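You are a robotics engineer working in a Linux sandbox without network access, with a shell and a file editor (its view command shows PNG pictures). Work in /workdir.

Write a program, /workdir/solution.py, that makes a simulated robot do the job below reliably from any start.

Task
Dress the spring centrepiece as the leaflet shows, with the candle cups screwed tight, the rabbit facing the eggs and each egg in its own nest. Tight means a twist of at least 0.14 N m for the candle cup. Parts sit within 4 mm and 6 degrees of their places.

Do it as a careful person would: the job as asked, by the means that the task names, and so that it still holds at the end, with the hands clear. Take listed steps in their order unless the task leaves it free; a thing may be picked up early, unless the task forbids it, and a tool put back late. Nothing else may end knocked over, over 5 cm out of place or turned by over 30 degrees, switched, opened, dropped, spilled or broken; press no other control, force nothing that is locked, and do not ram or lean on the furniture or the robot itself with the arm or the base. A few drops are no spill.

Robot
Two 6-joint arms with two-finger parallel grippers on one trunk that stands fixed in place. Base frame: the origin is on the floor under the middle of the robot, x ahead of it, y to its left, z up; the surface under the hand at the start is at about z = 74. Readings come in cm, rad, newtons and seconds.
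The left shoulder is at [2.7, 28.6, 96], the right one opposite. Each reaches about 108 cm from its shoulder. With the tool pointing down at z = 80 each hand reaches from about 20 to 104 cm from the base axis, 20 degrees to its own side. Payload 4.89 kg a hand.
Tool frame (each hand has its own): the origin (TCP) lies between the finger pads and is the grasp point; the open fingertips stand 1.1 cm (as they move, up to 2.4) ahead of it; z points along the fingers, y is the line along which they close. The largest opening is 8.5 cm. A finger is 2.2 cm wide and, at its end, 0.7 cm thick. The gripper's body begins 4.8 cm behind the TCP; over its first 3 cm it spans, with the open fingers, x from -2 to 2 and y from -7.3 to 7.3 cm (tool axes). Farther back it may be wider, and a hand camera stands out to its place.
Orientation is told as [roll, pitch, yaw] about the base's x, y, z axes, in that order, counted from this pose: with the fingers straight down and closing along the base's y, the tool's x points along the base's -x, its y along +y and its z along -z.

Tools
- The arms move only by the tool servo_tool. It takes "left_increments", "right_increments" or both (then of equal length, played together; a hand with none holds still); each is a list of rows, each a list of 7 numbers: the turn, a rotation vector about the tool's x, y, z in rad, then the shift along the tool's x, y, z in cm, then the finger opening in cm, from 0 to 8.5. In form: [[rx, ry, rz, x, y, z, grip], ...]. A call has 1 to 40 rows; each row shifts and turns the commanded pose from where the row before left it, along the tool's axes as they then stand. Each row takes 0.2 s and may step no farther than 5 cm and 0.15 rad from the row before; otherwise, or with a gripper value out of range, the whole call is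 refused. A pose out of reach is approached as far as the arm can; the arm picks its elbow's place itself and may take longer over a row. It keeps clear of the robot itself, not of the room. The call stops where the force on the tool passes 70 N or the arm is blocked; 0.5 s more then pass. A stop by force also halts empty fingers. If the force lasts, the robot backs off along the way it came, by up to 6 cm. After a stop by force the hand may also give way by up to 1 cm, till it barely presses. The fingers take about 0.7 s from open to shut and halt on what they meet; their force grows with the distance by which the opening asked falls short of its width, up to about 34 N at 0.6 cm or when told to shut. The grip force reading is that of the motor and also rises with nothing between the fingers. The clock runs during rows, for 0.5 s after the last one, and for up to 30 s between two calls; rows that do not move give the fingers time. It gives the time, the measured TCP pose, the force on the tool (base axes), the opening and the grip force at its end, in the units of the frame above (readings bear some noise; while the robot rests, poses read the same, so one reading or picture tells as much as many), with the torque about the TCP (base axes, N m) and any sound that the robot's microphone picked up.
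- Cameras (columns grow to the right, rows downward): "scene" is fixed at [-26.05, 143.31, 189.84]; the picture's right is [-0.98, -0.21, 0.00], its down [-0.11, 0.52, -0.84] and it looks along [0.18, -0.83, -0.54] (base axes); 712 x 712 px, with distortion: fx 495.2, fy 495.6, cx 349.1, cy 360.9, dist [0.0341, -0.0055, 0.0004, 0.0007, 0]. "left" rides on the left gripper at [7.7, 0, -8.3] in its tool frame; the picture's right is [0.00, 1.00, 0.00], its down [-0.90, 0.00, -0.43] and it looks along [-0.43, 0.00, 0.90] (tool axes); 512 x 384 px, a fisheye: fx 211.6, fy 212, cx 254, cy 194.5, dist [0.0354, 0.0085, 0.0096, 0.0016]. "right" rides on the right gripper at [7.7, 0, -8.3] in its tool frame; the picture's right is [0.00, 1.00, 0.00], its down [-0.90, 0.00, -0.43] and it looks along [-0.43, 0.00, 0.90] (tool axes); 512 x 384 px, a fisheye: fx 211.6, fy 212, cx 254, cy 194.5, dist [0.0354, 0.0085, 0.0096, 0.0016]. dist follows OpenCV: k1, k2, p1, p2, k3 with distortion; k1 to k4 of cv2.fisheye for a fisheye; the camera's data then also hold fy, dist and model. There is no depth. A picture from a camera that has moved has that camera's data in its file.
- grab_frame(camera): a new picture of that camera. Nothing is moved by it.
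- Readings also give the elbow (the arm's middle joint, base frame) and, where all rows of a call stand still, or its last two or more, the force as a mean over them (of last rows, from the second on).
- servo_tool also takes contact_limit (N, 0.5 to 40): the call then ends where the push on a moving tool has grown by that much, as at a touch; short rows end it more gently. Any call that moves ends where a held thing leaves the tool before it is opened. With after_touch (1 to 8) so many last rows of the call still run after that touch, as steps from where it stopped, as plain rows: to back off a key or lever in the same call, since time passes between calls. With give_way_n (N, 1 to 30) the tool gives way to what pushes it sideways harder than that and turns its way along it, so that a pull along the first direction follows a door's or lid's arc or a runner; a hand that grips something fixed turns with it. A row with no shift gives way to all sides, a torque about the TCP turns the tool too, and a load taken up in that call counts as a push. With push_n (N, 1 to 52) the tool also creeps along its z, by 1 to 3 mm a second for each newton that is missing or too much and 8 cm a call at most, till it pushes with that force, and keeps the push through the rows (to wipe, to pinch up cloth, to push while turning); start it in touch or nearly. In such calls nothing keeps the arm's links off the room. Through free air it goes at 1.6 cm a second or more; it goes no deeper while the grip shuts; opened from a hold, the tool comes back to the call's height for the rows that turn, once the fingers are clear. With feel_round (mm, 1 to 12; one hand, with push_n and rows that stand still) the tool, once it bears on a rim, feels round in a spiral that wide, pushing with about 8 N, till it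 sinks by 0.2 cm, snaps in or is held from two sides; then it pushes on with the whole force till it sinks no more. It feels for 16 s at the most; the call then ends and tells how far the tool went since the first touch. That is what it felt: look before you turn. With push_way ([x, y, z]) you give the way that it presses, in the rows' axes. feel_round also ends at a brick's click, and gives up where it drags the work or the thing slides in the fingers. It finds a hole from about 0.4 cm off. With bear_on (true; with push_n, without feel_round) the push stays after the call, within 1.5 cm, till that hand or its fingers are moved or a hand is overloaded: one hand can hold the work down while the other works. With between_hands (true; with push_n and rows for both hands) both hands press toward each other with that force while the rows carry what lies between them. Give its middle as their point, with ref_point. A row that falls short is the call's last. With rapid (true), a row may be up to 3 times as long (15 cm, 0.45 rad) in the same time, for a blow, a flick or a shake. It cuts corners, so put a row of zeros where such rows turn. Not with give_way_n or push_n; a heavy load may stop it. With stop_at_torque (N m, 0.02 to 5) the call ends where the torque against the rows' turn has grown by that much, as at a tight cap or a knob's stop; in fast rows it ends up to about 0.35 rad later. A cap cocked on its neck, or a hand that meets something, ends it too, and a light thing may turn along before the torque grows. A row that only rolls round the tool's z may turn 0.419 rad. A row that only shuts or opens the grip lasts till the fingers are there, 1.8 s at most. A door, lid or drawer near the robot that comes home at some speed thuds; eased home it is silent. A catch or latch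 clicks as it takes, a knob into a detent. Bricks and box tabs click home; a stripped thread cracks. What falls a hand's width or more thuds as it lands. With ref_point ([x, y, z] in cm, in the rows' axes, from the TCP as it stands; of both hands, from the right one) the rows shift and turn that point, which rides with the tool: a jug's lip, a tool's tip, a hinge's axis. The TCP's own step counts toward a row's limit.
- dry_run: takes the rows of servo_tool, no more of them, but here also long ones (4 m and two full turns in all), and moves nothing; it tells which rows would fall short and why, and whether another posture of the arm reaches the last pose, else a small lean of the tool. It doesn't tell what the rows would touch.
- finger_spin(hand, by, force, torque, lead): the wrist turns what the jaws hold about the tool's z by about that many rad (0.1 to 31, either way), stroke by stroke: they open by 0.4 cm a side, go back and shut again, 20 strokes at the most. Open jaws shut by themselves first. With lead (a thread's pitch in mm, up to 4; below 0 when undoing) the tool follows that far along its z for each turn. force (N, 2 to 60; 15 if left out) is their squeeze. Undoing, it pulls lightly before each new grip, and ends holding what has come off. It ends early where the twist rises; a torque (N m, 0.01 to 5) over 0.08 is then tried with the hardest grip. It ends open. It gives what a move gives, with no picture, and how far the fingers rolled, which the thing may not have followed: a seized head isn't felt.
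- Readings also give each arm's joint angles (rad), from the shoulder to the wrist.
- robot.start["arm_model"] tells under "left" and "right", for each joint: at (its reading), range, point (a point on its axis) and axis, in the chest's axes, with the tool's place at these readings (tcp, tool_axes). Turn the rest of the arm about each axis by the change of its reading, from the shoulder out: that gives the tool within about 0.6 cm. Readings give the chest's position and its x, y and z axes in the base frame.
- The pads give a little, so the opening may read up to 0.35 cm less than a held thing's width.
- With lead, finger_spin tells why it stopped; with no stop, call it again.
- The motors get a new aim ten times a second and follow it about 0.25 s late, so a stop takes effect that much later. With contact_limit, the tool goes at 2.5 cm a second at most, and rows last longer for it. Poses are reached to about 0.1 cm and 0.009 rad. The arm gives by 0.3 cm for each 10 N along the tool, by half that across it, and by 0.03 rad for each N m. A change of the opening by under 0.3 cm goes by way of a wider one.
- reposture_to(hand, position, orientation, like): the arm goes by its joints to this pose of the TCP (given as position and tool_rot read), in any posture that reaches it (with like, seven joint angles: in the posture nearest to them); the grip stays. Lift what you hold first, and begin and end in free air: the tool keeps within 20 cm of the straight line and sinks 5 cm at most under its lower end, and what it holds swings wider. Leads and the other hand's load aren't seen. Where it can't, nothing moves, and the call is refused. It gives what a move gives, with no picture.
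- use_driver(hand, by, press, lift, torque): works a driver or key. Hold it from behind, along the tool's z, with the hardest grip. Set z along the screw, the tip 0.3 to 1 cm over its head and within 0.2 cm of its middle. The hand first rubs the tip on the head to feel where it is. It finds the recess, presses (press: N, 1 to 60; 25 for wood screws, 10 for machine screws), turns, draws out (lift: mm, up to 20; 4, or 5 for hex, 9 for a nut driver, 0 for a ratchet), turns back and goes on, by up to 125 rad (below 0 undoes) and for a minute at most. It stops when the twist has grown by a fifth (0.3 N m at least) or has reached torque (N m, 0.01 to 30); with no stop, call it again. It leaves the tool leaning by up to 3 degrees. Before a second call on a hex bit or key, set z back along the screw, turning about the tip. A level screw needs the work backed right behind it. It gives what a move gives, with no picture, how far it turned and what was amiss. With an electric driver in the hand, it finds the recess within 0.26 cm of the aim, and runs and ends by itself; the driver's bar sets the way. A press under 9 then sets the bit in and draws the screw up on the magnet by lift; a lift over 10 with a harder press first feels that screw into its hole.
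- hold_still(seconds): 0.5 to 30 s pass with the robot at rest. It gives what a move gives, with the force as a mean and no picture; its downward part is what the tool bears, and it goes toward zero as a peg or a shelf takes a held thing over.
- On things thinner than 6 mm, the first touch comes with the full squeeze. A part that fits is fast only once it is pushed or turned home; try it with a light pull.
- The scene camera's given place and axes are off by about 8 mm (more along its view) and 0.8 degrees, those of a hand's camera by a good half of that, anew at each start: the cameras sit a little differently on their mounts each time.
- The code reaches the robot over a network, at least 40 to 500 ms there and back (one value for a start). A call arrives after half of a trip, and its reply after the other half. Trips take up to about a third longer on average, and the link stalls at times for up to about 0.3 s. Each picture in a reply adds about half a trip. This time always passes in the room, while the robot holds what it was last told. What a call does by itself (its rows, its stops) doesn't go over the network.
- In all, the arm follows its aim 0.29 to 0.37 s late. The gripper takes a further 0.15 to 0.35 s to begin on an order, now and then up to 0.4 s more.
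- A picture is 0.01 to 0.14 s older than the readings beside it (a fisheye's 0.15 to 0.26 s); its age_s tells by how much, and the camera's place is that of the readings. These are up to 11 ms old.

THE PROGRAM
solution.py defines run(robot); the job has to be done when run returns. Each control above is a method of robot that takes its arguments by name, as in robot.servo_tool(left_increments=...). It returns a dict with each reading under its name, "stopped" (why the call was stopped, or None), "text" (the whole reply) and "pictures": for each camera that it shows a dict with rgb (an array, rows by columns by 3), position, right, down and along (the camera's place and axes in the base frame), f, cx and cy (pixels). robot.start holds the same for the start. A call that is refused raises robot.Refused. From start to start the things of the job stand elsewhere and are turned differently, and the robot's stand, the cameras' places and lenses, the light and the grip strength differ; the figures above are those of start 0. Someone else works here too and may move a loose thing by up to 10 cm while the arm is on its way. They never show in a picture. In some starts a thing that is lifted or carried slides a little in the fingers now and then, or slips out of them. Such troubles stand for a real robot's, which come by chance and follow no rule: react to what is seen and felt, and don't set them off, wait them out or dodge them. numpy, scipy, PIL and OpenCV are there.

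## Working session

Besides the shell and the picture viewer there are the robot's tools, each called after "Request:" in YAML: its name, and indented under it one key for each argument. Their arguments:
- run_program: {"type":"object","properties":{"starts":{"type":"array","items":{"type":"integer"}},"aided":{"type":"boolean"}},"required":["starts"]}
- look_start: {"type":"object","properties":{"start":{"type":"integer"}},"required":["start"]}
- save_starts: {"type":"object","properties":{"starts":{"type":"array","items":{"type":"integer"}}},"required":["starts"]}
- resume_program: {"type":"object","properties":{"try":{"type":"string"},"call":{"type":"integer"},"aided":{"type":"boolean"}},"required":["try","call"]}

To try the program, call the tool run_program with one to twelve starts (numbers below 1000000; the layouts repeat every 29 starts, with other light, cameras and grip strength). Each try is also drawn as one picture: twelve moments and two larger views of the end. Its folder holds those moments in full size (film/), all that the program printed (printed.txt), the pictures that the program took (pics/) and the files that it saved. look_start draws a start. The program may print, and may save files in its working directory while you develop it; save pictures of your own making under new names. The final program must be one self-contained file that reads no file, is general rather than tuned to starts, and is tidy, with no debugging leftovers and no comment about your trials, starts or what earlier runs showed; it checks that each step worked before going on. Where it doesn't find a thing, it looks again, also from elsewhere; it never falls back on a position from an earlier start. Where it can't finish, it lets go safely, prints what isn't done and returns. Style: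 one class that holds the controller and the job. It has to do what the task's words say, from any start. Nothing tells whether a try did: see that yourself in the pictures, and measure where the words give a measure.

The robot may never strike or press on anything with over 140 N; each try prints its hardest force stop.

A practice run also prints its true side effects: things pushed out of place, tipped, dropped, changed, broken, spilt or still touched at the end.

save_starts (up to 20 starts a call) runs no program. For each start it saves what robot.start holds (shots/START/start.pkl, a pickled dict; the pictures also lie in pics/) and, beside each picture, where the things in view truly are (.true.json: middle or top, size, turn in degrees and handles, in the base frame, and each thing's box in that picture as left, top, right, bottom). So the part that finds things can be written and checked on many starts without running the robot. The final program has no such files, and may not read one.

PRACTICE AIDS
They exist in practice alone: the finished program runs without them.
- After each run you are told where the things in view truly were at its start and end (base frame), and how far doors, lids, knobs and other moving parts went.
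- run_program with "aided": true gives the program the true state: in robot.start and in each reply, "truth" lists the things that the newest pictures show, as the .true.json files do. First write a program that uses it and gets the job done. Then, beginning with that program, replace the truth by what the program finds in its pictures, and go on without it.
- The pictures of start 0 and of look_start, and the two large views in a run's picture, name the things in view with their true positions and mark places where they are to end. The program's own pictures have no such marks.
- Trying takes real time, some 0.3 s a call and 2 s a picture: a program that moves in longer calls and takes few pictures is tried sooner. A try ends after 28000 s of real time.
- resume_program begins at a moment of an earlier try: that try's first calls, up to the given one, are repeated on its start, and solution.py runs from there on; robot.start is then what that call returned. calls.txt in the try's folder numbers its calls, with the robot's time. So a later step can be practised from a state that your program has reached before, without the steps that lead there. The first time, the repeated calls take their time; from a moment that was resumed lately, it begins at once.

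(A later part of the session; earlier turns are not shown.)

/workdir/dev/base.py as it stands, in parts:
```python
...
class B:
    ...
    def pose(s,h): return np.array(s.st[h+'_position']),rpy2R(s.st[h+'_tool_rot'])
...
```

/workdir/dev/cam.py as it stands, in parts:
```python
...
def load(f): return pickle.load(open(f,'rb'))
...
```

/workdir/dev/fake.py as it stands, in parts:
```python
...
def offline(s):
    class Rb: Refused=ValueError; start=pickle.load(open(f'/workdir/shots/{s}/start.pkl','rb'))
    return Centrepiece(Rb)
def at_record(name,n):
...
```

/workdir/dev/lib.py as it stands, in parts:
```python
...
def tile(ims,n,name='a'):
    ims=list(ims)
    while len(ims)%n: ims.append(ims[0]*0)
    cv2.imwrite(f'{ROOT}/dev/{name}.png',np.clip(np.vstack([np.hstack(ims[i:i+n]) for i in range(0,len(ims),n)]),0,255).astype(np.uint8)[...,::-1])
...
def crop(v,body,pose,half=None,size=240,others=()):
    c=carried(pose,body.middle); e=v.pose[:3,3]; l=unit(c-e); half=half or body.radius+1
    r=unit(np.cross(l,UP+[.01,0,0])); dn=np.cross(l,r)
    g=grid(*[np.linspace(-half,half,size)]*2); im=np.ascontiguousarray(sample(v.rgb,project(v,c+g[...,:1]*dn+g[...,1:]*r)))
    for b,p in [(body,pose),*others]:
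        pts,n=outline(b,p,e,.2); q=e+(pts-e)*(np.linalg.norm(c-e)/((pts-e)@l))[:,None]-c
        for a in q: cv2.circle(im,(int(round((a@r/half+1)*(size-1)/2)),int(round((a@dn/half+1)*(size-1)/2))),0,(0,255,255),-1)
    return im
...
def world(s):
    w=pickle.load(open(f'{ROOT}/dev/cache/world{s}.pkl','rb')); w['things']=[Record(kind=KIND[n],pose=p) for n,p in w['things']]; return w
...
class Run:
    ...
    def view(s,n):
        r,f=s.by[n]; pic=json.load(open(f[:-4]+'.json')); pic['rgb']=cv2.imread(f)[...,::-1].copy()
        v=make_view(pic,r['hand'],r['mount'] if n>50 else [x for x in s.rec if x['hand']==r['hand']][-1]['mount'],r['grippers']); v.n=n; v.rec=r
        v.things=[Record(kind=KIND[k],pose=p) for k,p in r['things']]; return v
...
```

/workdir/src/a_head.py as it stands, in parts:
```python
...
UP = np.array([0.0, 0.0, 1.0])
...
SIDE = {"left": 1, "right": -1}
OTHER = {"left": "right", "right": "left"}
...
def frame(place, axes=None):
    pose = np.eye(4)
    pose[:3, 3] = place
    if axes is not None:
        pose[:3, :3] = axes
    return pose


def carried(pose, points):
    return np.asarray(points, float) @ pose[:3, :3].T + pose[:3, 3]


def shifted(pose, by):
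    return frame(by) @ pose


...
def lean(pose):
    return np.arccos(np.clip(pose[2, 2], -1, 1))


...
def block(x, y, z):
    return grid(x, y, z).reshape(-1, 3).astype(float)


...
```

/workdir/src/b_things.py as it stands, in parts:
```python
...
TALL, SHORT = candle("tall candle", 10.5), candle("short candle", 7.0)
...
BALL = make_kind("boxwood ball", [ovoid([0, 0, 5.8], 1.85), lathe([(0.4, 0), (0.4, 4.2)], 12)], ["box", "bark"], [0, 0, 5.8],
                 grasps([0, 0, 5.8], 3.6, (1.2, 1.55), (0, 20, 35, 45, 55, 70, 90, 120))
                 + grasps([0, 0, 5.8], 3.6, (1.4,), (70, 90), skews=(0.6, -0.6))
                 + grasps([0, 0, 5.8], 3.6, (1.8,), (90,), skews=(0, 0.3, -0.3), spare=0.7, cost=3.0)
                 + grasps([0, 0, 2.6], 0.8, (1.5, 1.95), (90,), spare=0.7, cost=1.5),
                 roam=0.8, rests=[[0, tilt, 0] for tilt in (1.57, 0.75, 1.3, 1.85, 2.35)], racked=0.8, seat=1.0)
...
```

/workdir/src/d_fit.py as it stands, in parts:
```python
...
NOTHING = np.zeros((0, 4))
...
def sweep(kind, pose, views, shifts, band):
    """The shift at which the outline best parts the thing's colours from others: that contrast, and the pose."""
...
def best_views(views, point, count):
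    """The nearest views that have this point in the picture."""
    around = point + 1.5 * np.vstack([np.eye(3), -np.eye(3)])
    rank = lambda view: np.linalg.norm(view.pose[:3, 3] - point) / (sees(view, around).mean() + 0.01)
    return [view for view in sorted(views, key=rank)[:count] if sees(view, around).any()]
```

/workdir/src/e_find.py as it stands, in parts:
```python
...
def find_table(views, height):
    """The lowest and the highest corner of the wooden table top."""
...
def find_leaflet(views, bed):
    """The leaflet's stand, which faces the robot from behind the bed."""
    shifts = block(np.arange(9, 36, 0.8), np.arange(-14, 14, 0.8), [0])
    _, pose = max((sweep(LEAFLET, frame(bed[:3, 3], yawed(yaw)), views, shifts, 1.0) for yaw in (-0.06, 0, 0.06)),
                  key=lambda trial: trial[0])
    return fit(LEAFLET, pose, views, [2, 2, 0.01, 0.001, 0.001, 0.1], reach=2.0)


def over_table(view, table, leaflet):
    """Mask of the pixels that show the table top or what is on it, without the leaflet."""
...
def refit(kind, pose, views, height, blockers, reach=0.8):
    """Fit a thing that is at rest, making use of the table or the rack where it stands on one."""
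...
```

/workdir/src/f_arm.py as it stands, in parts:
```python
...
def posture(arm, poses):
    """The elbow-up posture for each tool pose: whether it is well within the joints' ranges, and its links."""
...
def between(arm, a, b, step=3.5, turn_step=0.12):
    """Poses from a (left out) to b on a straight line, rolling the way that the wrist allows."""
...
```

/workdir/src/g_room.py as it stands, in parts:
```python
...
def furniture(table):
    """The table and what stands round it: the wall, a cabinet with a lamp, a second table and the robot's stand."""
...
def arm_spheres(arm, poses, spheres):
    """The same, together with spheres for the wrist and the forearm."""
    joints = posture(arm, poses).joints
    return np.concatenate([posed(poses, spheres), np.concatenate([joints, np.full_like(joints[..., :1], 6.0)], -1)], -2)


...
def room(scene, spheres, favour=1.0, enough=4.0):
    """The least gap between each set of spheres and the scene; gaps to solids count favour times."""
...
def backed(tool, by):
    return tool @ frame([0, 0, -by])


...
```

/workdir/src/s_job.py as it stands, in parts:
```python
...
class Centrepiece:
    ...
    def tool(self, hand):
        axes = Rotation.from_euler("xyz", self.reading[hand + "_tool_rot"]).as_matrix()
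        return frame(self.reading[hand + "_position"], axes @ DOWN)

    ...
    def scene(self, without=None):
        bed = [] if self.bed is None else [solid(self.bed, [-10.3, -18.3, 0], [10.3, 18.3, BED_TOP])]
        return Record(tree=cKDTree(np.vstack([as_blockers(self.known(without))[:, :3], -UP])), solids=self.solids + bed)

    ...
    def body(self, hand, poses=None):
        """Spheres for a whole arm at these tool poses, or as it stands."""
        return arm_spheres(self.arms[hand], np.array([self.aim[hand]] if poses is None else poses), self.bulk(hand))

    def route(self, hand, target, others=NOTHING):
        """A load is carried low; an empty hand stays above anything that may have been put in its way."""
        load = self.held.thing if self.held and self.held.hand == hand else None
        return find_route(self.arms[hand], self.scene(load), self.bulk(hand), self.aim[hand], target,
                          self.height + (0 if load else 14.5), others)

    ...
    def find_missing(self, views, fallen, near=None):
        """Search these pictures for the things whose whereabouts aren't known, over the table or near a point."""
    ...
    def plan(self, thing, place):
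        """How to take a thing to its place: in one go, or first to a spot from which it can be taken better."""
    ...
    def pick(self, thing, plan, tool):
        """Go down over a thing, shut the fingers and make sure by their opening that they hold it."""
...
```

```bash
cd /workdir; grep -n -m12 -A0 -E "48\.1|no free" runs/016_start9/log.txt | cut -c1-220; echo; grep -n -E "fell short|48\.9|48\.8" runs/016_start2/log.txt | head -8 | cut -c1-220; ls runs/016_start2; sed -n 360,372p runs/016_start2/calls.txt | cut -c1-300
```

```text
94:[316 922] PLAN boxwood ball [ 48.1  -20.26  75.63] lean 89 left  [-6.6 14.9  1. ] cost 3.7 tilt 34 55 room 1.1 2.0 cpu 109
95:[316 922] TROUBLE fill RuntimeError('no free way for the left hand')
96:[316 922] PLAN boxwood ball [ 48.1  -20.26  75.63] lean 89 left  [-6.6 14.9  1. ] cost 3.7 tilt 34 55 room 1.1 2.0 cpu 112
97:[316 922] TROUBLE fill RuntimeError('no free way for the left hand')
98:[316 922] PLAN boxwood ball [ 48.1  -20.26  75.63] lean 89 left  [-6.6 14.9  1. ] cost 3.7 tilt 34 55 room 1.1 2.0 cpu 114
99:[316 922] TROUBLE fill RuntimeError('no free way for the left hand')
100:[316 922] PLAN boxwood ball [ 48.1  -20.26  75.63] lean 89 left  [-6.6 14.9  1. ] cost 3.7 tilt 34 55 room 1.1 2.0 cpu 117
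101:[316 922] TROUBLE fill RuntimeError('no free way for the left hand')
102:[316 922] PLAN boxwood ball [ 48.1  -20.26  75.63] lean 89 left  [-6.6 14.9  1. ] cost 3.7 tilt 34 55 room 1.1 2.0 cpu 120
103:[316 922] TROUBLE fill RuntimeError('no free way for the left hand')
104:[316 922] PLAN boxwood ball [ 48.1  -20.26  75.63] lean 89 left  [-6.6 14.9  1. ] cost 3.7 tilt 34 55 room 1.1 2.0 cpu 122
105:[316 922] TROUBLE fill RuntimeError('no free way for the left hand')

104:[360 1005] PLAN boxwood ball [ 48.92 -46.06  75.44] lean 87 left  [-6.6 14.9  1. ] cost 4.9 tilt 42 45 room 0.5 1.5 cpu 126
105:[363 1016] TROUBLE fill RuntimeError("the left hand didn't get where it was sent (it fell short)")
106:[363 1016] PLAN boxwood ball [ 48.92 -46.06  75.44] lean 87 left  [-6.6 14.9  1. ] cost 4.9 tilt 42 45 room 0.5 1.5 cpu 129
107:[365 1021] TROUBLE fill RuntimeError("the left hand didn't get where it was sent (it fell short)")
108:[365 1021] PLAN boxwood ball [ 48.92 -46.06  75.44] lean 87 left  [-6.6 14.9  1. ] cost 4.9 tilt 42 45 room 0.5 1.5 cpu 131
109:[367 1026] TROUBLE fill RuntimeError("the left hand didn't get where it was sent (it fell short)")
110:[367 1026] PLAN boxwood ball [ 48.92 -46.06  75.44] lean 87 left  [-6.6 14.9  1. ] cost 4.9 tilt 42 45 room 0.5 1.5 cpu 133
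111:[369 1031] TROUBLE fill RuntimeError("the left hand didn't get where it was sent (it fell short)")
calls.txt
film
film.png
log.txt
pics
printed.txt
records.pkl
sheet0.jpg
sheet1.jpg
sheet2.jpg
sheet3.jpg
solution.py
360 1005.5 s grab_frame
361 1011.4 s servo_tool
362 1014.2 s servo_tool
363 1016.0 s hold_still
364 1019.3 s servo_tool
365 1021.0 s hold_still
366 1024.2 s servo_tool
367 1026.0 s hold_still
368 1029.2 s servo_tool
369 1030.9 s hold_still
370 1034.0 s servo_tool
371 1035.7 s hold_still
372 1038.9 s servo_tool
```

```bash
cd /workdir; cat > dev/t_r.py <<'E'
exec(open('/workdir/dev/fake.py').read())
for name,n,xy in (('016_start9',316,(48.1,-20.26)),('016_start2',360,(48.92,-46.06))):
    c=at_record(name,n)
    t=min([t for t in c.things if t.kind is BALL and t.pose is not None],key=lambda t:np.linalg.norm(t.pose[:2,3]-xy))
    place=[p for p in c.places if p.kind is BALL][2]
    p=c.plan(t,place); print(name,p.hand,p.cost,p.pick.tool,sep='\n')
    arm=c.arms[p.hand]; print(arm)
    print('aim',c.aim[p.hand][:3,3], c.aim[OTHER[p.hand]][:3,3])
    tgt=backed(p.pick.tool,7)
    for up in (0,3,6,9,12):
        s=posture(arm,shifted(tgt,UP*up)); print(up,s.fine,'%.1f %.2f'%(s.span,s.roll),s.joints[[0,2,7]].round(0).tolist(), room(c.scene(),c.body(p.hand,[shifted(tgt,UP*up)])))
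    c.grip[p.hand]=5.5
    r=c.route(p.hand,tgt); print(r and [x[:3,3] for x in r])
    line=between(arm,c.aim[p.hand],shifted(tgt,UP*6)); s=posture(arm,np.array(line)); print(s.fine.astype(int),s.roll,s.span)
E
python dev/t_r.py
```

```text
016_start9
left
3.745591247301641
[[  0.77   0.35   0.53  42.02]
 [  0.28  -0.94   0.19 -22.5 ]
 [  0.56  -0.    -0.83  76.69]
 [  0.     0.     0.     1.  ]]
namespace(root=array([ 5.99, 42.02, 96.  ]), offset=np.float64(-13.392601542967602), upper=np.float64(42.50303153818374), fore=np.float64(39.19729521119734), wrist=np.float64(10.000627999999999), tool=np.float64(24.2017280001724))
aim [ 69.45  -4.42 100.95] [ 62.68 -28.27  97.23]
0 True 62.3 -1.69 [[25.0, -29.0, 102.0], [33.0, -14.0, 102.0], [19.0, 14.0, 125.0]] [-0.55]
3 True 62.6 -1.69 [[25.0, -29.0, 105.0], [33.0, -14.0, 105.0], [19.0, 16.0, 127.0]] [-1.07]
6 True 63.1 -1.69 [[25.0, -29.0, 108.0], [33.0, -14.0, 108.0], [18.0, 17.0, 128.0]] [-1.34]
9 True 63.8 -1.69 [[25.0, -29.0, 111.0], [33.0, -14.0, 111.0], [18.0, 18.0, 129.0]] [-1.33]
12 True 64.5 -1.69 [[25.0, -29.0, 114.0], [33.0, -14.0, 114.0], [17.0, 19.0, 130.0]] [-1.08]
None
[1 1 1 1 1 1 1 1 1 1 1 1] [-1.93 -1.91 -1.9  -1.88 -1.86 -1.84 -1.82 -1.8  -1.78 -1.75 -1.72 -1.69] [71.95 69.79 67.87 66.2  64.79 63.66 62.82 62.28 62.04 62.11 62.47 63.13]
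016_start2
left
4.8725920342034845
[[ -0.61   0.58   0.55  43.54]
 [  0.43   0.82  -0.39 -42.25]
 [ -0.67   0.    -0.74  76.63]
 [  0.     0.     0.     1.  ]]
namespace(root=array([ 5.99, 41.99, 96.  ]), offset=np.float64(-13.405139003876311), upper=np.float64(42.49799346990173), fore=np.float64(39.20096278715532), wrist=np.float64(9.998672), tool=np.float64(24.201131200022623))
aim [ 58.79 -12.26  92.26] [ 59.08 -25.9   85.21]
0 True 66.0 0.38 [[26.0, -30.0, 100.0], [35.0, -17.0, 94.0], [22.0, 10.0, 119.0]] [1.81]
3 True 66.0 0.38 [[26.0, -30.0, 103.0], [35.0, -17.0, 97.0], [21.0, 11.0, 120.0]] [1.33]
6 True 66.1 0.38 [[26.0, -30.0, 106.0], [35.0, -17.0, 100.0], [21.0, 12.0, 122.0]] [0.84]
9 True 66.3 0.38 [[26.0, -30.0, 109.0], [35.0, -17.0, 103.0], [20.0, 13.0, 123.0]] [0.37]
12 True 66.7 0.38 [[26.0, -30.0, 112.0], [35.0, -17.0, 106.0], [20.0, 14.0, 124.0]] [-0.09]
[array([ 58.79, -12.26,  92.26]), array([ 39.71, -39.54,  88.49]), array([ 39.71, -39.54,  81.82])]
[1 1 1 1 1 1 1 1 1 1] [-0.35 -0.26 -0.17 -0.08  0.    0.08  0.16  0.24  0.31  0.38] [54.36 54.79 55.46 56.37 57.5  58.85 60.39 62.12 64.01 66.06]
```

View /workdir/runs/016_start2/film.png

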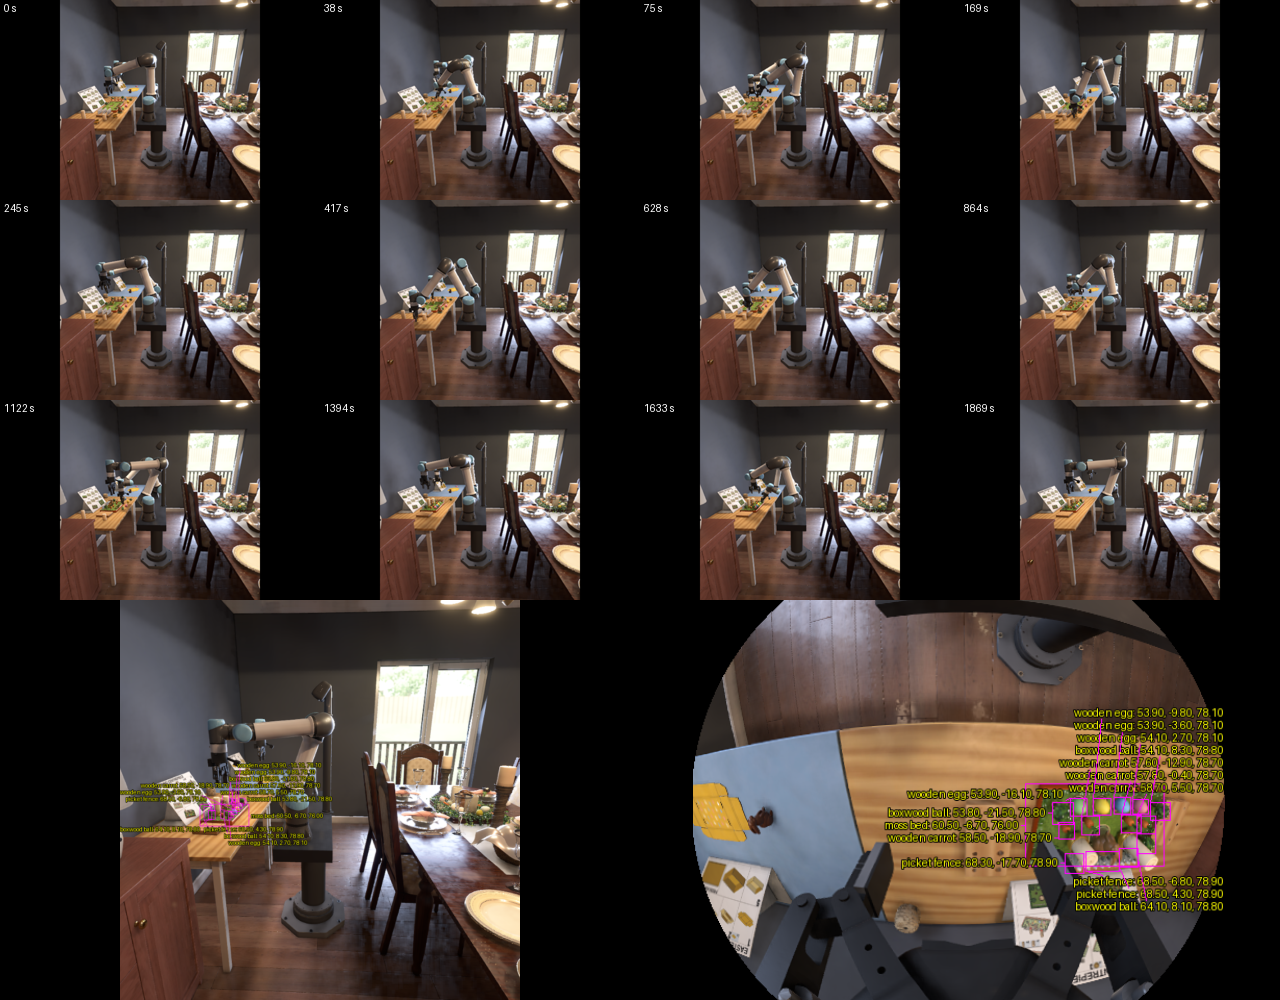

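```bash
cd /workdir; cat > dev/t_x.py <<'E'
exec(open('/workdir/dev/fake.py').read())
c=offline(0); rows=[]
for f in sorted(glob.glob('/workdir/runs/01[56]_start*/records.pkl')):
    for r in pickle.load(open(f,'rb')):
        for h,(T,w) in r['grippers'].items():
            a=c.arms[h]; s=posture(a,T); az=(s.yaw-s.roll); side=np.array([-np.sin(az),np.cos(az),0]); el=s.joints[-1]+a.offset*side
            d=np.linalg.norm((s.joints[:3,:2]-a.root[:2]*[1,-1]),axis=1).min()
            rows.append((np.degrees(-az*SIDE[h]),d,el[0],el[1]*SIDE[h],el[2],*T[:3,3],room(Record(tree=cKDTree([-UP]),solids=furniture(r['table'] or world(0)['table'])[-2:]),arm_spheres(a,T[None],NOTHING),enough=10.)[0]))
rows=np.unique(np.round(rows,1),axis=0)
print(len(rows)); print(rows[np.argsort(-rows[:,0])][:12]); print(rows[np.argsort(rows[:,1])][:12])
E
python dev/t_x.py; python - <<'E'
import pickle
s=pickle.load(open('/workdir/shots/0/start.pkl','rb'))
import numpy as np; np.set_printoptions(precision=1,suppress=True)
print(np.array(s['arm_model']['left']['point'])); print(np.array(s['arm_model']['left']['range']))
E
```

```text
[[ 6.  42.   0. ]
 [ 2.7 28.6  0. ]
 [ 2.7 28.6  0. ]
 [17.2 38.5 40.9]
 [54.6 29.4 33.5]
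 [51.6 17.  33.5]
 [61.3 14.6 23.5]]
[[-3.   3. ]
 [-1.7  2. ]
 [ 0.   0. ]
 [ 0.   2.9]
 [-1.2  4.8]
 [-3.   3. ]
 [-3.1  3.1]]Traceback (most recent call last):
  File "/workdir/dev/t_x.py", line 8, in <module>
    rows.append((np.degrees(-az*SIDE[h]),d,el[0],el[1]*SIDE[h],el[2],*T[:3,3],room(Record(tree=cKDTree([-UP]),solids=furniture(r['table'] or world(0)['table'])[-2:]),arm_spheres(a,T[None],NOTHING),enough=10.)[0]))
                                                                                                                               ~^^^^^^^^^
KeyError: 'table'
```

```bash
cd /workdir; python - <<'E'
import cv2,numpy as np
ims=[cv2.imread(f'runs/016_start{s}/sheet0.jpg')[:300] for s in (7,2,9,12)]
cv2.imwrite('dev/a.png',np.vstack(ims))
E
python dev/odd.py runs/016_start7 runs/016_start12 | cut -c1-170
```

```text
===== runs/016_start7
     [75 140] SEARCH boxwood ball None (array([ 78.91, -41.44, 75.93]), 109)
[316 838] PLAN boxwood ball [ 77.4 -36.25 77.71] lean 111 right [-6.6 14.9 1. ] cost 5.5 tilt 56 55 room 1.4 1.6
     [319 848] lose boxwood ball [ 77.4 -36.25 77.71]
     [328 865] SEARCH boxwood ball [ 79. -41.43 75.66] (array([ 96.54, -39.28, 75.74]), 90)
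     [328 865] near 0.48 [17.54 2.15 0.08] [ 7.1 -30.1 81.5] AGAIN
[328 865] PLAN boxwood ball [ 90.92 -40.69 75.71] lean 90 right RELAY [ 14.46 -37.03 1.85] cost 8.6 tilt 0 0 room 0.5 2.0
[345 903] PLAN boxwood ball [ 83.31 -44.47 75.55] lean 86 right [-6.6 14.9 1. ] cost 3.3 tilt 41 45 room 1.6 1.5
     [348 910] lose boxwood ball [ 91.11 -40.64 75.71]
     [357 924] SEARCH boxwood ball [ 96.73 -39.25 75.44] None
     [381 965] SEARCH boxwood ball [ 96.73 -39.25 75.44] (array([ 64.27, -36.68, 80.64]), 0)
     [381 965] NEIGHBOUR moved
     [381 965] near 0.61 [0. 0. 0.] [0. 0. 0.] AGAIN
[381 965] PLAN boxwood ball [ 64.27 -36.68 74.84] lean 0 right [-6.6 14.9 1. ] cost 0.9 tilt 0 0 room 2.0 1.4
     [384 972] lose boxwood ball [ 83.31 -44.47 75.55]
     [393 992] SEARCH boxwood ball [ 83.94 -50.23 75.92] (array([ 81.47, -50.4 , 75.82]), 89)
     [393 992] NEIGHBOUR moved
     [393 992] near 0.73 [0. 0. 0.] [0. 0. 0.] AGAIN
[428 1076] PLAN green egg [ 54.54 -13.7 74.04] lean 0 right [-6.6 -9.39 1.7 ] cost 1.2 tilt 0 0 room 2.0 1.0
     [432 1083] lose green egg [ 54.54 -13.7 74.04]
     [443 1100] SEARCH green egg [ 54.54 -13.7 76.24] (array([52.9 , -6.19, 75.7 ]), 100)
     [443 1100] near 0.76 [-1.64 7.51 -0.54] [-98.2 -18.2 -0. ] AGAIN
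[568 1358] REVIEW
     [589 1388] inspect blue egg FAILED 0.85/3.4 [-0.23 -0.08 0.28] [-0.3 0.3 0. ]
===== runs/016_start12
[283 820] PLAN boxwood ball [ 80.78 -30.84 79.81] lean 136 right RELAY [ 22.32 -23.82 1.85] cost 11.0 tilt 16 33 room 0.8 0.6
     [287 833] lose boxwood ball [ 85.92 -36.51 75.5 ]
     [296 853] SEARCH boxwood ball [ 88.13 -41.87 75.44] (array([ 85.84, -41.45, 75.84]), 88)
     [296 853] NEIGHBOUR moved
     [296 853] near 0.55 [0. 0. 0.] [0. 0. 0.] AGAIN
[354 994] PLAN boxwood ball [ 83.76 -10.18 75.8 ] lean 91 right RELAY [ 20.85 -35.88 1.85] cost 10.5 tilt 1 0 room 0.6 2.0
[502 1340] REVIEW
     [524 1376] inspect boxwood ball FAILED 0.71/3.7 [0.29 0.06 0.21] [-1.8 2.5 0. ]
```

View /workdir/dev/a.png

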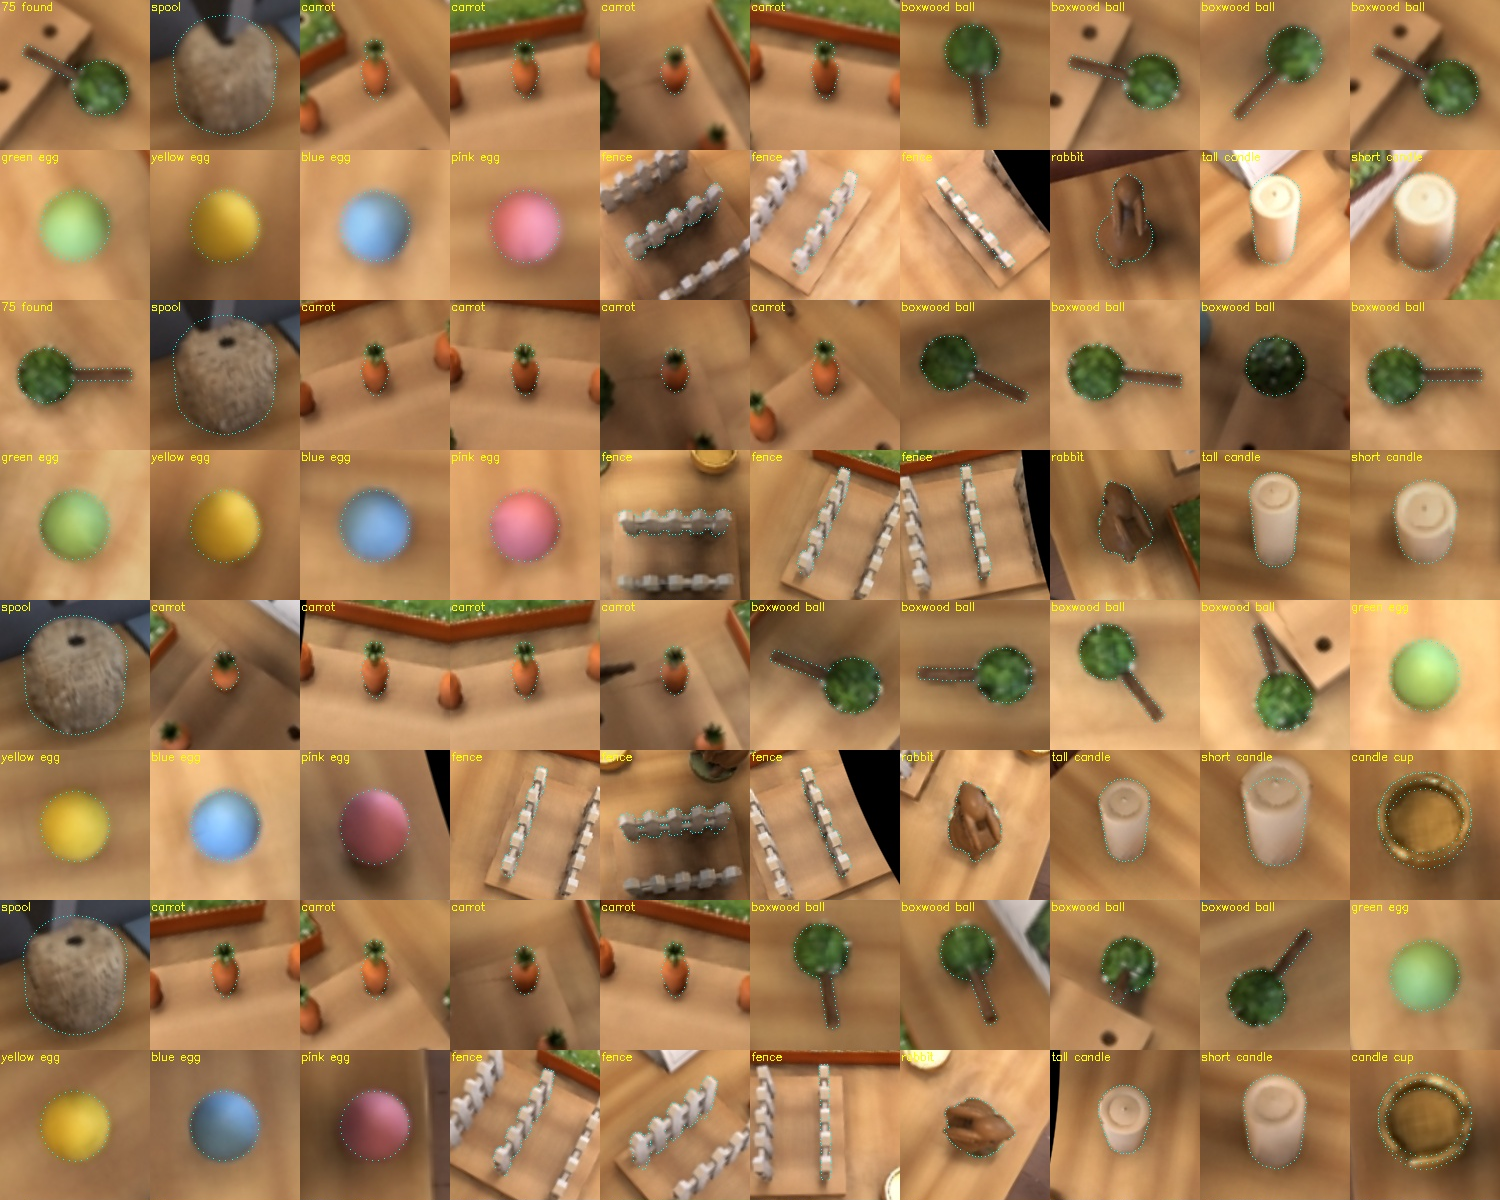

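```bash
cd /workdir; sed -i "s/r\['table'\] or world/r.get('table') or world/" dev/t_x.py; python dev/t_x.py
cat > dev/t_first.py <<'E'
exec(open('/workdir/dev/fake.py').read())
_rec=recognise; VERB='-v' in sys.argv
def recognise(kind,spot,*a):
    f=_rec(kind,spot,*a)
    if VERB: print('    try',kind.name,spot,'->',carried(f.pose,kind.core),'lean %.0f score %.2f shown %.1f merit %.0f'%(np.degrees(lean(f.pose)),f.score,f.shown,f.merit))
    return f
for name in [a for a in sys.argv[1:] if a[0]!='-']:
    R=Run(name); s=int(name.split('start')[1])%29; c=offline(s)
    first=[x for x in R.rec if x['n']>52][0]; c.bed=first['bed']; c.height=74.0
    views=[R.view(r['n']) for r in R.rec[:16]]; views=[v for v in views if v.tool[2,3]>c.height+22]
    t0=time.process_time()
    c.table=find_table(views,c.height); c.leaflet.pose=find_leaflet(views,c.bed).pose
    c.find_missing(views,False)
    print(name,len(views),'missing',[t.kind.name for t in c.things if t.pose is None],'%.0f s'%(time.process_time()-t0))
    for t in c.things:
        if t.pose is not None and t.kind in (BALL,TALL,SHORT): print('   ',t.kind.name,carried(t.pose,t.kind.core),'%.0f'%np.degrees(lean(t.pose)))
E
python dev/t_first.py -v 016_start7 016_start2 016_start9 | grep -E "ball|candle |start" | grep -v cup
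```

```text
1546
[[ 63.9  23.6   9.7   3.9 118.8  39.6 -39.4  81.8   1.8]
 [ 63.8  23.8   9.9   3.8 118.7  39.8 -39.5  81.8   1.9]
 [ 59.1  29.9  13.6   3.2 116.7  41.1 -25.   82.8   5.1]
 [ 58.5  31.6  16.3  -0.4 105.1  52.3  19.6  83.6   7.7]
 [ 54.5  36.1  17.5   2.8 113.9  55.7  14.1  85.7   8.4]
 [ 54.3  36.4  17.7   2.8 113.7  56.   14.1  85.8   8.5]
 [ 47.8  44.2  19.2   7.5 121.1  61.8 -33.4  96.3   9.2]
 [ 47.8  44.2  19.2   7.6 121.1  61.8 -33.4  96.3   9.2]
 [ 47.5  45.8  21.3   5.5 116.4  54.6  34.9  93.6  10. ]
 [ 46.4  46.5  20.9   7.  119.3  62.5 -36.3  96.9  10. ]
 [ 46.4  46.5  20.9   7.  119.3  62.5 -36.4  96.9  10. ]
 [ 45.7  45.6  19.6   8.9 122.6  51.5   0.7  80.7   9.5]]
[[ 63.9  23.6   9.7   3.9 118.8  39.6 -39.4  81.8   1.8]
 [ 63.8  23.8   9.9   3.8 118.7  39.8 -39.5  81.8   1.9]
 [ 59.1  29.9  13.6   3.2 116.7  41.1 -25.   82.8   5.1]
 [ 58.5  31.6  16.3  -0.4 105.1  52.3  19.6  83.6   7.7]
 [ 54.5  36.1  17.5   2.8 113.9  55.7  14.1  85.7   8.4]
 [ 54.3  36.4  17.7   2.8 113.7  56.   14.1  85.8   8.5]
 [ 47.8  44.2  19.2   7.5 121.1  61.8 -33.4  96.3   9.2]
 [ 47.8  44.2  19.2   7.6 121.1  61.8 -33.4  96.3   9.2]
 [ 45.7  45.6  19.6   8.9 122.6  51.5   0.7  80.7   9.5]
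 [ 47.5  45.8  21.3   5.5 116.4  54.6  34.9  93.6  10. ]
 [ 46.4  46.5  20.9   7.  119.3  62.5 -36.4  96.9  10. ]
 [ 46.4  46.5  20.9   7.  119.3  62.5 -36.3  96.9  10. ]]
    try boxwood ball [ 78.8 -41.3  76. ] -> [ 79.   -41.43  75.7 ] lean 110 score 0.80 shown 3.0 merit 92
    try boxwood ball [ 64.1 -36.4  80. ] -> [ 63.56 -36.73  78.52] lean 85 score 0.32 shown 3.0 merit 4
    try boxwood ball [ 59.2 -54.6  77. ] -> [ 59.21 -54.8   75.67] lean 93 score 0.71 shown 3.0 merit 68
    try boxwood ball [ 95.6 -39.2  77. ] -> [ 96.74 -39.26  75.44] lean 93 score 0.81 shown 3.0 merit 85
    try boxwood ball [ 93.5 -37.8  80. ] -> [ 96.68 -39.26  75.51] lean 92 score 0.80 shown 3.0 merit 85
    try boxwood ball [ 65.5 -38.5  80. ] -> [ 65.14 -37.83  78.54] lean 67 score 0.38 shown 3.0 merit 13
    try tall candle [82.3 17.5 81. ] -> [82.51 18.65 79.25] lean 0 score 0.80 shown 2.7 merit 95
    try short candle [82.3 18.2 80. ] -> [82.75 18.67 77.5 ] lean 0 score 0.33 shown 0.1 merit 6
    try short candle [ 99.8 -58.1  77. ] -> [101.29 -59.43  77.5 ] lean 0 score 0.25 shown 0.1 merit 4
    try short candle [ 97. -56.  80.] -> [ 99.47 -57.69  77.5 ] lean 0 score 0.42 shown 1.4 merit 13
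    try short candle [101.9 -59.5  76. ] -> [100.97 -59.19  77.5 ] lean 0 score 0.50 shown 0.2 merit 9
    try short candle [101.9 -56.7  76. ] -> [100.96 -59.2   77.5 ] lean 0 score 0.53 shown 0.2 merit 10
    try short candle [ 94.9 -54.6  81. ] -> [ 94.9 -54.6  81. ] lean 0 score 0.00 shown 0.0 merit 0
    try short candle [70.4 27.3 75. ] -> [70.4 27.3 75. ] lean 0 score 0.00 shown 0.0 merit 0
    try short candle [83.7  3.5 77. ] -> [84.14  4.45 77.5 ] lean 0 score 0.72 shown 3.0 merit 82
016_start7 8 missing ['boxwood ball'] 30 s
    boxwood ball [ 96.68 -39.26  75.51] 92
    boxwood ball [ 79.   -41.43  75.7 ] 110
    boxwood ball [ 59.21 -54.8   75.67] 93
    tall candle [82.51 18.65 79.25] 0
    short candle [84.14  4.45 77.5 ] 0
    try boxwood ball [ 75.8 -46.2  76. ] -> [ 75.52 -46.18  75.78] lean 90 score 0.84 shown 3.0 merit 101
    try boxwood ball [ 56.2 -38.5  80. ] -> [ 56.2  -38.52  80.6 ] lean 0 score 0.79 shown 2.7 merit 56
    try boxwood ball [ 44.3 -42.7  76. ] -> [ 44.23 -42.73  75.77] lean 88 score 0.79 shown 3.0 merit 93
    try boxwood ball [ 72.3 -44.8  81. ] -> [ 73.32 -45.96  79.17] lean 45 score 0.45 shown 3.0 merit 26
    try boxwood ball [45.  0. 76.] -> [44.99  0.59 76.02] lean 142 score 0.35 shown 3.0 merit 8
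    try tall candle [78.6 32.2 81. ] -> [79.33 32.68 79.25] lean 0 score 0.84 shown 2.9 merit 121
    try short candle [79.3 32.2 79. ] -> [79.52 32.78 77.5 ] lean 0 score 0.39 shown 0.2 merit 7
    try short candle [55.5 32.9 78. ] -> [55.99 33.2  77.5 ] lean 0 score 0.79 shown 2.8 merit 84
016_start2 8 missing ['boxwood ball'] 26 s
    boxwood ball [ 75.52 -46.18  75.78] 90
    boxwood ball [ 44.23 -42.73  75.77] 88
    boxwood ball [ 56.2  -38.52  80.6 ] 0
    tall candle [79.33 32.68 79.25] 0
    short candle [55.99 33.2  77.5 ] 0
    try boxwood ball [ 50.6 -38.5  76. ] -> [ 50.59 -38.32  75.69] lean 87 score 0.81 shown 3.0 merit 96
    try boxwood ball [ 53.4 -46.2  76. ] -> [ 53.21 -45.85  75.69] lean 88 score 0.83 shown 3.0 merit 98
    try boxwood ball [ 82.1 -45.5  77. ] -> [ 82.48 -45.82  75.86] lean 90 score 0.83 shown 3.0 merit 100
    try boxwood ball [ 42.9 -22.4  76. ] -> [ 42.65 -22.26  75.69] lean 89 score 0.84 shown 3.0 merit 103
    try tall candle [54.1 41.3 79. ] -> [54.51 41.71 79.25] lean 0 score 0.82 shown 2.7 merit 115
    try short candle [54.8 42.  78. ] -> [54.54 41.88 77.5 ] lean 0 score 0.75 shown 0.3 merit 14
016_start9 8 missing [] 23 s
    boxwood ball [ 42.65 -22.26  75.69] 89
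    boxwood ball [ 82.48 -45.82  75.86] 90
    boxwood ball [ 53.21 -45.85  75.69] 88
    boxwood ball [ 50.59 -38.32  75.69] 87
    tall candle [54.51 41.71 79.25] 0
    short candle [54.54 41.88 77.5 ] 0
```

```bash
cd /workdir; cat > dev/t_up.py <<'E'
exec(open('/workdir/dev/fake.py').read())
R=Run('016_start7'); views=[R.view(r['n']) for r in R.rec[:16]]; views=[v for v in views if v.tool[2,3]>96]
pose=frame([64.27,-36.68,74.8]); vs=best_views(views,carried(pose,BALL.core),3)
f=refit(BALL,pose,vs,74,NOTHING); print(f.score,f.shown,f.merit,f.pose[:3,3])
print(sweep(BALL,pose,vs,block([0],[0],[0.1]),0.3)[0])
tile([crop(v,BALL,f.pose,6,300) for v in vs],3)
E
python dev/t_up.py; grep -n "SEARCH" runs/016_start2/log.txt | cut -c1-150
```

```text
0.7573033774445154 2.631298449612403 52.03502407693318 [ 64.29 -36.67  74.8 ]
18.775686274509805
1:[75 152] SEARCH boxwood ball None (array([ 44.19, -42.71,  75.74]), 87)
206:[564 1482] SEARCH boxwood ball [ 44.23 -42.73  75.77] None
207:[588 1526] SEARCH boxwood ball [ 44.23 -42.73  75.77] (array([ 63.79, -21.77,  81.25]), 43)
218:[625 1614] SEARCH boxwood ball [ 53.68 -21.51  81.04] (array([ 53.16, -23.38,  78.62]), 89)
248:[685 1744] SEARCH boxwood ball [ 63.88 -21.63  80.79] (array([ 75.59, -20.52,  75.88]), 88)
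```

View /workdir/dev/a.png

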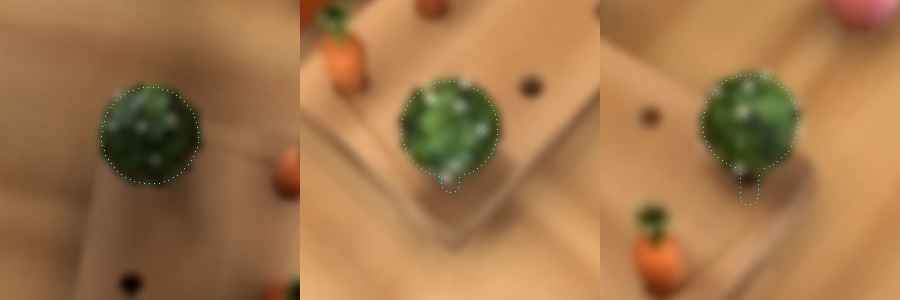

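```bash
cd /workdir; sed -n '200,262p' runs/016_start2/log.txt | cut -c1-150 | sed 's/  */ /g'; cat > dev/t_up.py <<'E'
exec(open('/workdir/dev/fake.py').read())
R=Run('016_start2'); views=[R.view(r['n']) for r in R.rec[:16]]; views=[v for v in views if v.tool[2,3]>96]
c=at_record('016_start2',360); print(c.leaflet.pose[:3,3],c.table)
pose=frame([75.59,-20.52,70]); vs=best_views(views,carried(pose,BALL.core),4)
ims=[crop(v,BALL,pose,9,300) for v in vs]
for v in vs:
    v.rgb=v.rgb*(0.3+0.7*over_table(v,c.table,c.leaflet.pose))[...,None].astype(np.float32)
tile(ims+[crop(v,BALL,pose,9,300) for v in vs],4)
E
python dev/t_up.py
```

```text
[538 1408] width 3.57 3.57
[543 1424] held 0.60/1.2 [ 0.02 -0.05 -0.03] [ 4. -1.3 -0. ] bed [0. 0.] 
[544 1431] lower True [0.04 0.05 0.12] [0.6, 1.0, 1.2]
[549 1436] inspect boxwood ball True 0.68/1.7 [0.07 0.03 0.16] [-0.1 0.4 0. ]
[549 1436] PLAN boxwood ball [ 48.94 -46.11 75.57] lean 88 left [ -6.6 -14.9 1. ] cost 3.7 tilt 43 45 room 1.3 2.0 cpu 204
[553 1451] lose boxwood ball [ 48.94 -46.11 75.57]
[564 1482] SEARCH boxwood ball [ 44.23 -42.73 75.77] None
[588 1526] SEARCH boxwood ball [ 44.23 -42.73 75.77] (array([ 63.79, -21.77, 81.25]), 43)
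[588 1526] near 0.31 [19.56 20.95 5.47] [53.5 70.5 67. ] AGAIN
[588 1526] PLAN boxwood ball [ 63.89 -17.82 77.01] lean 43 right [ -6.6 -14.9 1. ] cost 2.8 tilt 27 20 room 0.6 1.5 cpu 231
[591 1550] near 0.70 [-0.05 0.05 -0. ] [ 2.3 -0.2 -0.2] 
[594 1559] width 3.88 3.88
[599 1571] held 0.46/1.2 [ 0.18 -0.02 -0.31] [ 1.2 0.5 -0. ] bed [0. 0.] 
[600 1578] lower True [-0.1 0.01 0.26] [0.7, 0.3, 0.3]
[605 1583] inspect boxwood ball FAILED 0.35/1.6 [ 0.07 0.02 -0.05] [-0.3 2.4 0. ]
[615 1599] inspect boxwood ball FAILED 0.32/2.5 [-0.24 0.04 0.23] [-0.3 -2.1 0. ]
[615 1599] lose boxwood ball [ 53.69 -21.51 75.24]
[615 1599] TROUBLE fill RuntimeError("the boxwood ball doesn't sit right")
[625 1614] SEARCH boxwood ball [ 53.68 -21.51 81.04] (array([ 53.16, -23.38, 78.62]), 89)
[625 1614] PLAN boxwood ball [ 58.86 -24.5 78.55] lean 89 right [ -6.6 -14.9 1. ] cost 3.2 tilt 34 55 room 1.4 1.8 cpu 243
[628 1626] near 0.69 [-0.15 0.06 0.13] [ 0.2 1.1 -0.5] 
[631 1634] width 3.51 3.51
[636 1645] held 0.73/1.2 [ 0.09 0.19 -0.09] [-2.9 0.9 -0. ] bed [0. 0.] 
[637 1650] lower FAILED [-0.11 0. 1.81] [-0.6, -0.3, 0.5]
[641 1653] held 0.72/1.2 [-0.02 0.1 -0.12] [-1. -0.6 -0. ] bed [0. 0.] 
[642 1659] lower True [ 0.06 -0.07 0.08] [-0.4, -0.4, 1.8]
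[647 1664] inspect boxwood ball True 0.79/1.6 [ 0.08 0.08 -0.01] [0.1 0.9 0. ]
[647 1664] REVIEW
[667 1701] inspect carrot True 0.60/3.5 [-0.04 0.01 0.17] [0.2 0.3 0. ]
[667 1701] inspect carrot True 0.71/3.4 [-0.08 0.02 0.03] [-3. -0.9 -0. ]
[667 1701] inspect carrot True 0.68/3.5 [-0.02 -0.06 -0.06] [-1.5 -0.8 -0. ]
[667 1701] inspect carrot True 0.67/3.4 [ 0.05 -0.01 0.07] [ 0. -2.3 0. ]
[667 1701] inspect boxwood ball FAILED 0.26/3.1 [0.04 0.02 0.1 ] [-0.4 0.2 0. ]
[676 1719] inspect boxwood ball FAILED 0.13/2.4 [ 0.03 -0.09 -0.01] [ 0.9 -0.3 -0. ]
[676 1719] lose boxwood ball [ 63.88 -21.63 74.99]
[676 1719] inspect boxwood ball True 0.73/3.7 [0.04 0.11 0.22] [ 0.2 1. -0. ]
[676 1719] inspect boxwood ball True 0.67/2.8 [-0.07 -0.05 0.12] [ 0.1 -0.1 0. ]
[676 1719] inspect boxwood ball True 0.72/3.7 [ 0.03 -0.02 0.16] [0.5 0.4 0. ]
[676 1719] inspect green egg True 0.89/3.5 [-0.05 -0.07 0.08] [ 0.2 -0.1 0. ]
[676 1719] inspect yellow egg True 0.82/3.5 [ 0.01 -0.03 0.15] [-0.6 -0.8 -0. ]
[676 1719] inspect blue egg True 0.88/3.5 [-0.12 -0.11 0.24] [-0.1 0.3 0. ]
[676 1719] inspect pink egg True 0.71/3.6 [ 0.05 -0.09 0.24] [-0.3 3. 0. ]
[676 1719] inspect fence True 0.84/2.2 [ 0.05 -0.06 0.07] [-0.4 -0.3 -0.4]
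[676 1719] inspect fence True 0.80/2.1 [-0.03 0.01 0.04] [ 0. -0.4 0. ]
[676 1719] inspect fence True 0.88/2.9 [-0.02 0.01 0.08] [-0.4 1.2 -0.4]
[676 1719] inspect rabbit True 0.72/2.9 [-0.01 -0.09 0.1 ] [-0.3 0.1 -0.5]
[676 1719] inspect tall candle True 0.88/2.9 [-0.01 0.03 0.08] [-0.2 -0.4 0. ]
[676 1719] inspect short candle True 0.88/2.7 [-0.05 -0.12 0.05] [-0.9 -0.6 -0. ]
[685 1744] SEARCH boxwood ball [ 63.88 -21.63 80.79] (array([ 75.59, -20.52, 75.88]), 88)
[685 1744] PLAN boxwood ball [ 73.79 -26.03 75.7 ] lean 88 right RELAY [ 21.81 -35.77 1.85] cost 12.3 tilt 2 0 room 0.5 2.0 cpu 258
[688 1753] near 0.83 [ 0.02 -0.02 -0.04] [-1.4 0.5 -0.4] 
[691 1760] width 0.79 0.79
[696 1774] held 0.94/0.6 [ 0.04 -0.17 -0.08] [ 0. -0. -0.] bed [0. 0.] 
[697 1779] lower True [0.01 0.08 0.21] [0.4, -0.1, -0.5]
[702 1784] PLAN boxwood ball [ 82.04 -42.45 75.64] lean 89 right [ 3.49 -14.9 1. ] cost 4.0 tilt 34 55 room 1.2 1.0 cpu 261
[705 1790] near 0.83 [0. 0.06 0.07] [-0.6 -0. 0.1] 
[708 1798] width 3.58 3.58
[714 1812] held 0.63/1.1 [-0.12 -0.05 -0.1 ] [0. 0. 0.] bed [0. 0.] 
[715 1818] lower True [-0.04 0.02 0.05] [0.3, -0.3, 1.6]
[720 1823] inspect boxwood ball True 0.75/1.6 [-0.1 -0. 0.05] [-0.6 -0.6 -0. ]
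[720 1823] REVIEW
[740 1856] inspect carrot True 0.64/3.4 [-0.05 0.01 0.17] [ 0.9 -0.5 0. ]
[740 1856] inspect carrot True 0.71/3.4 [-0.05 0.01 -0.01] [-2.9 -1.2 0. ]
[77.19 -6.24 73.99] (array([ 38.  , -66.5 ,  73.99]), array([99.  , 53.  , 73.99]))
```

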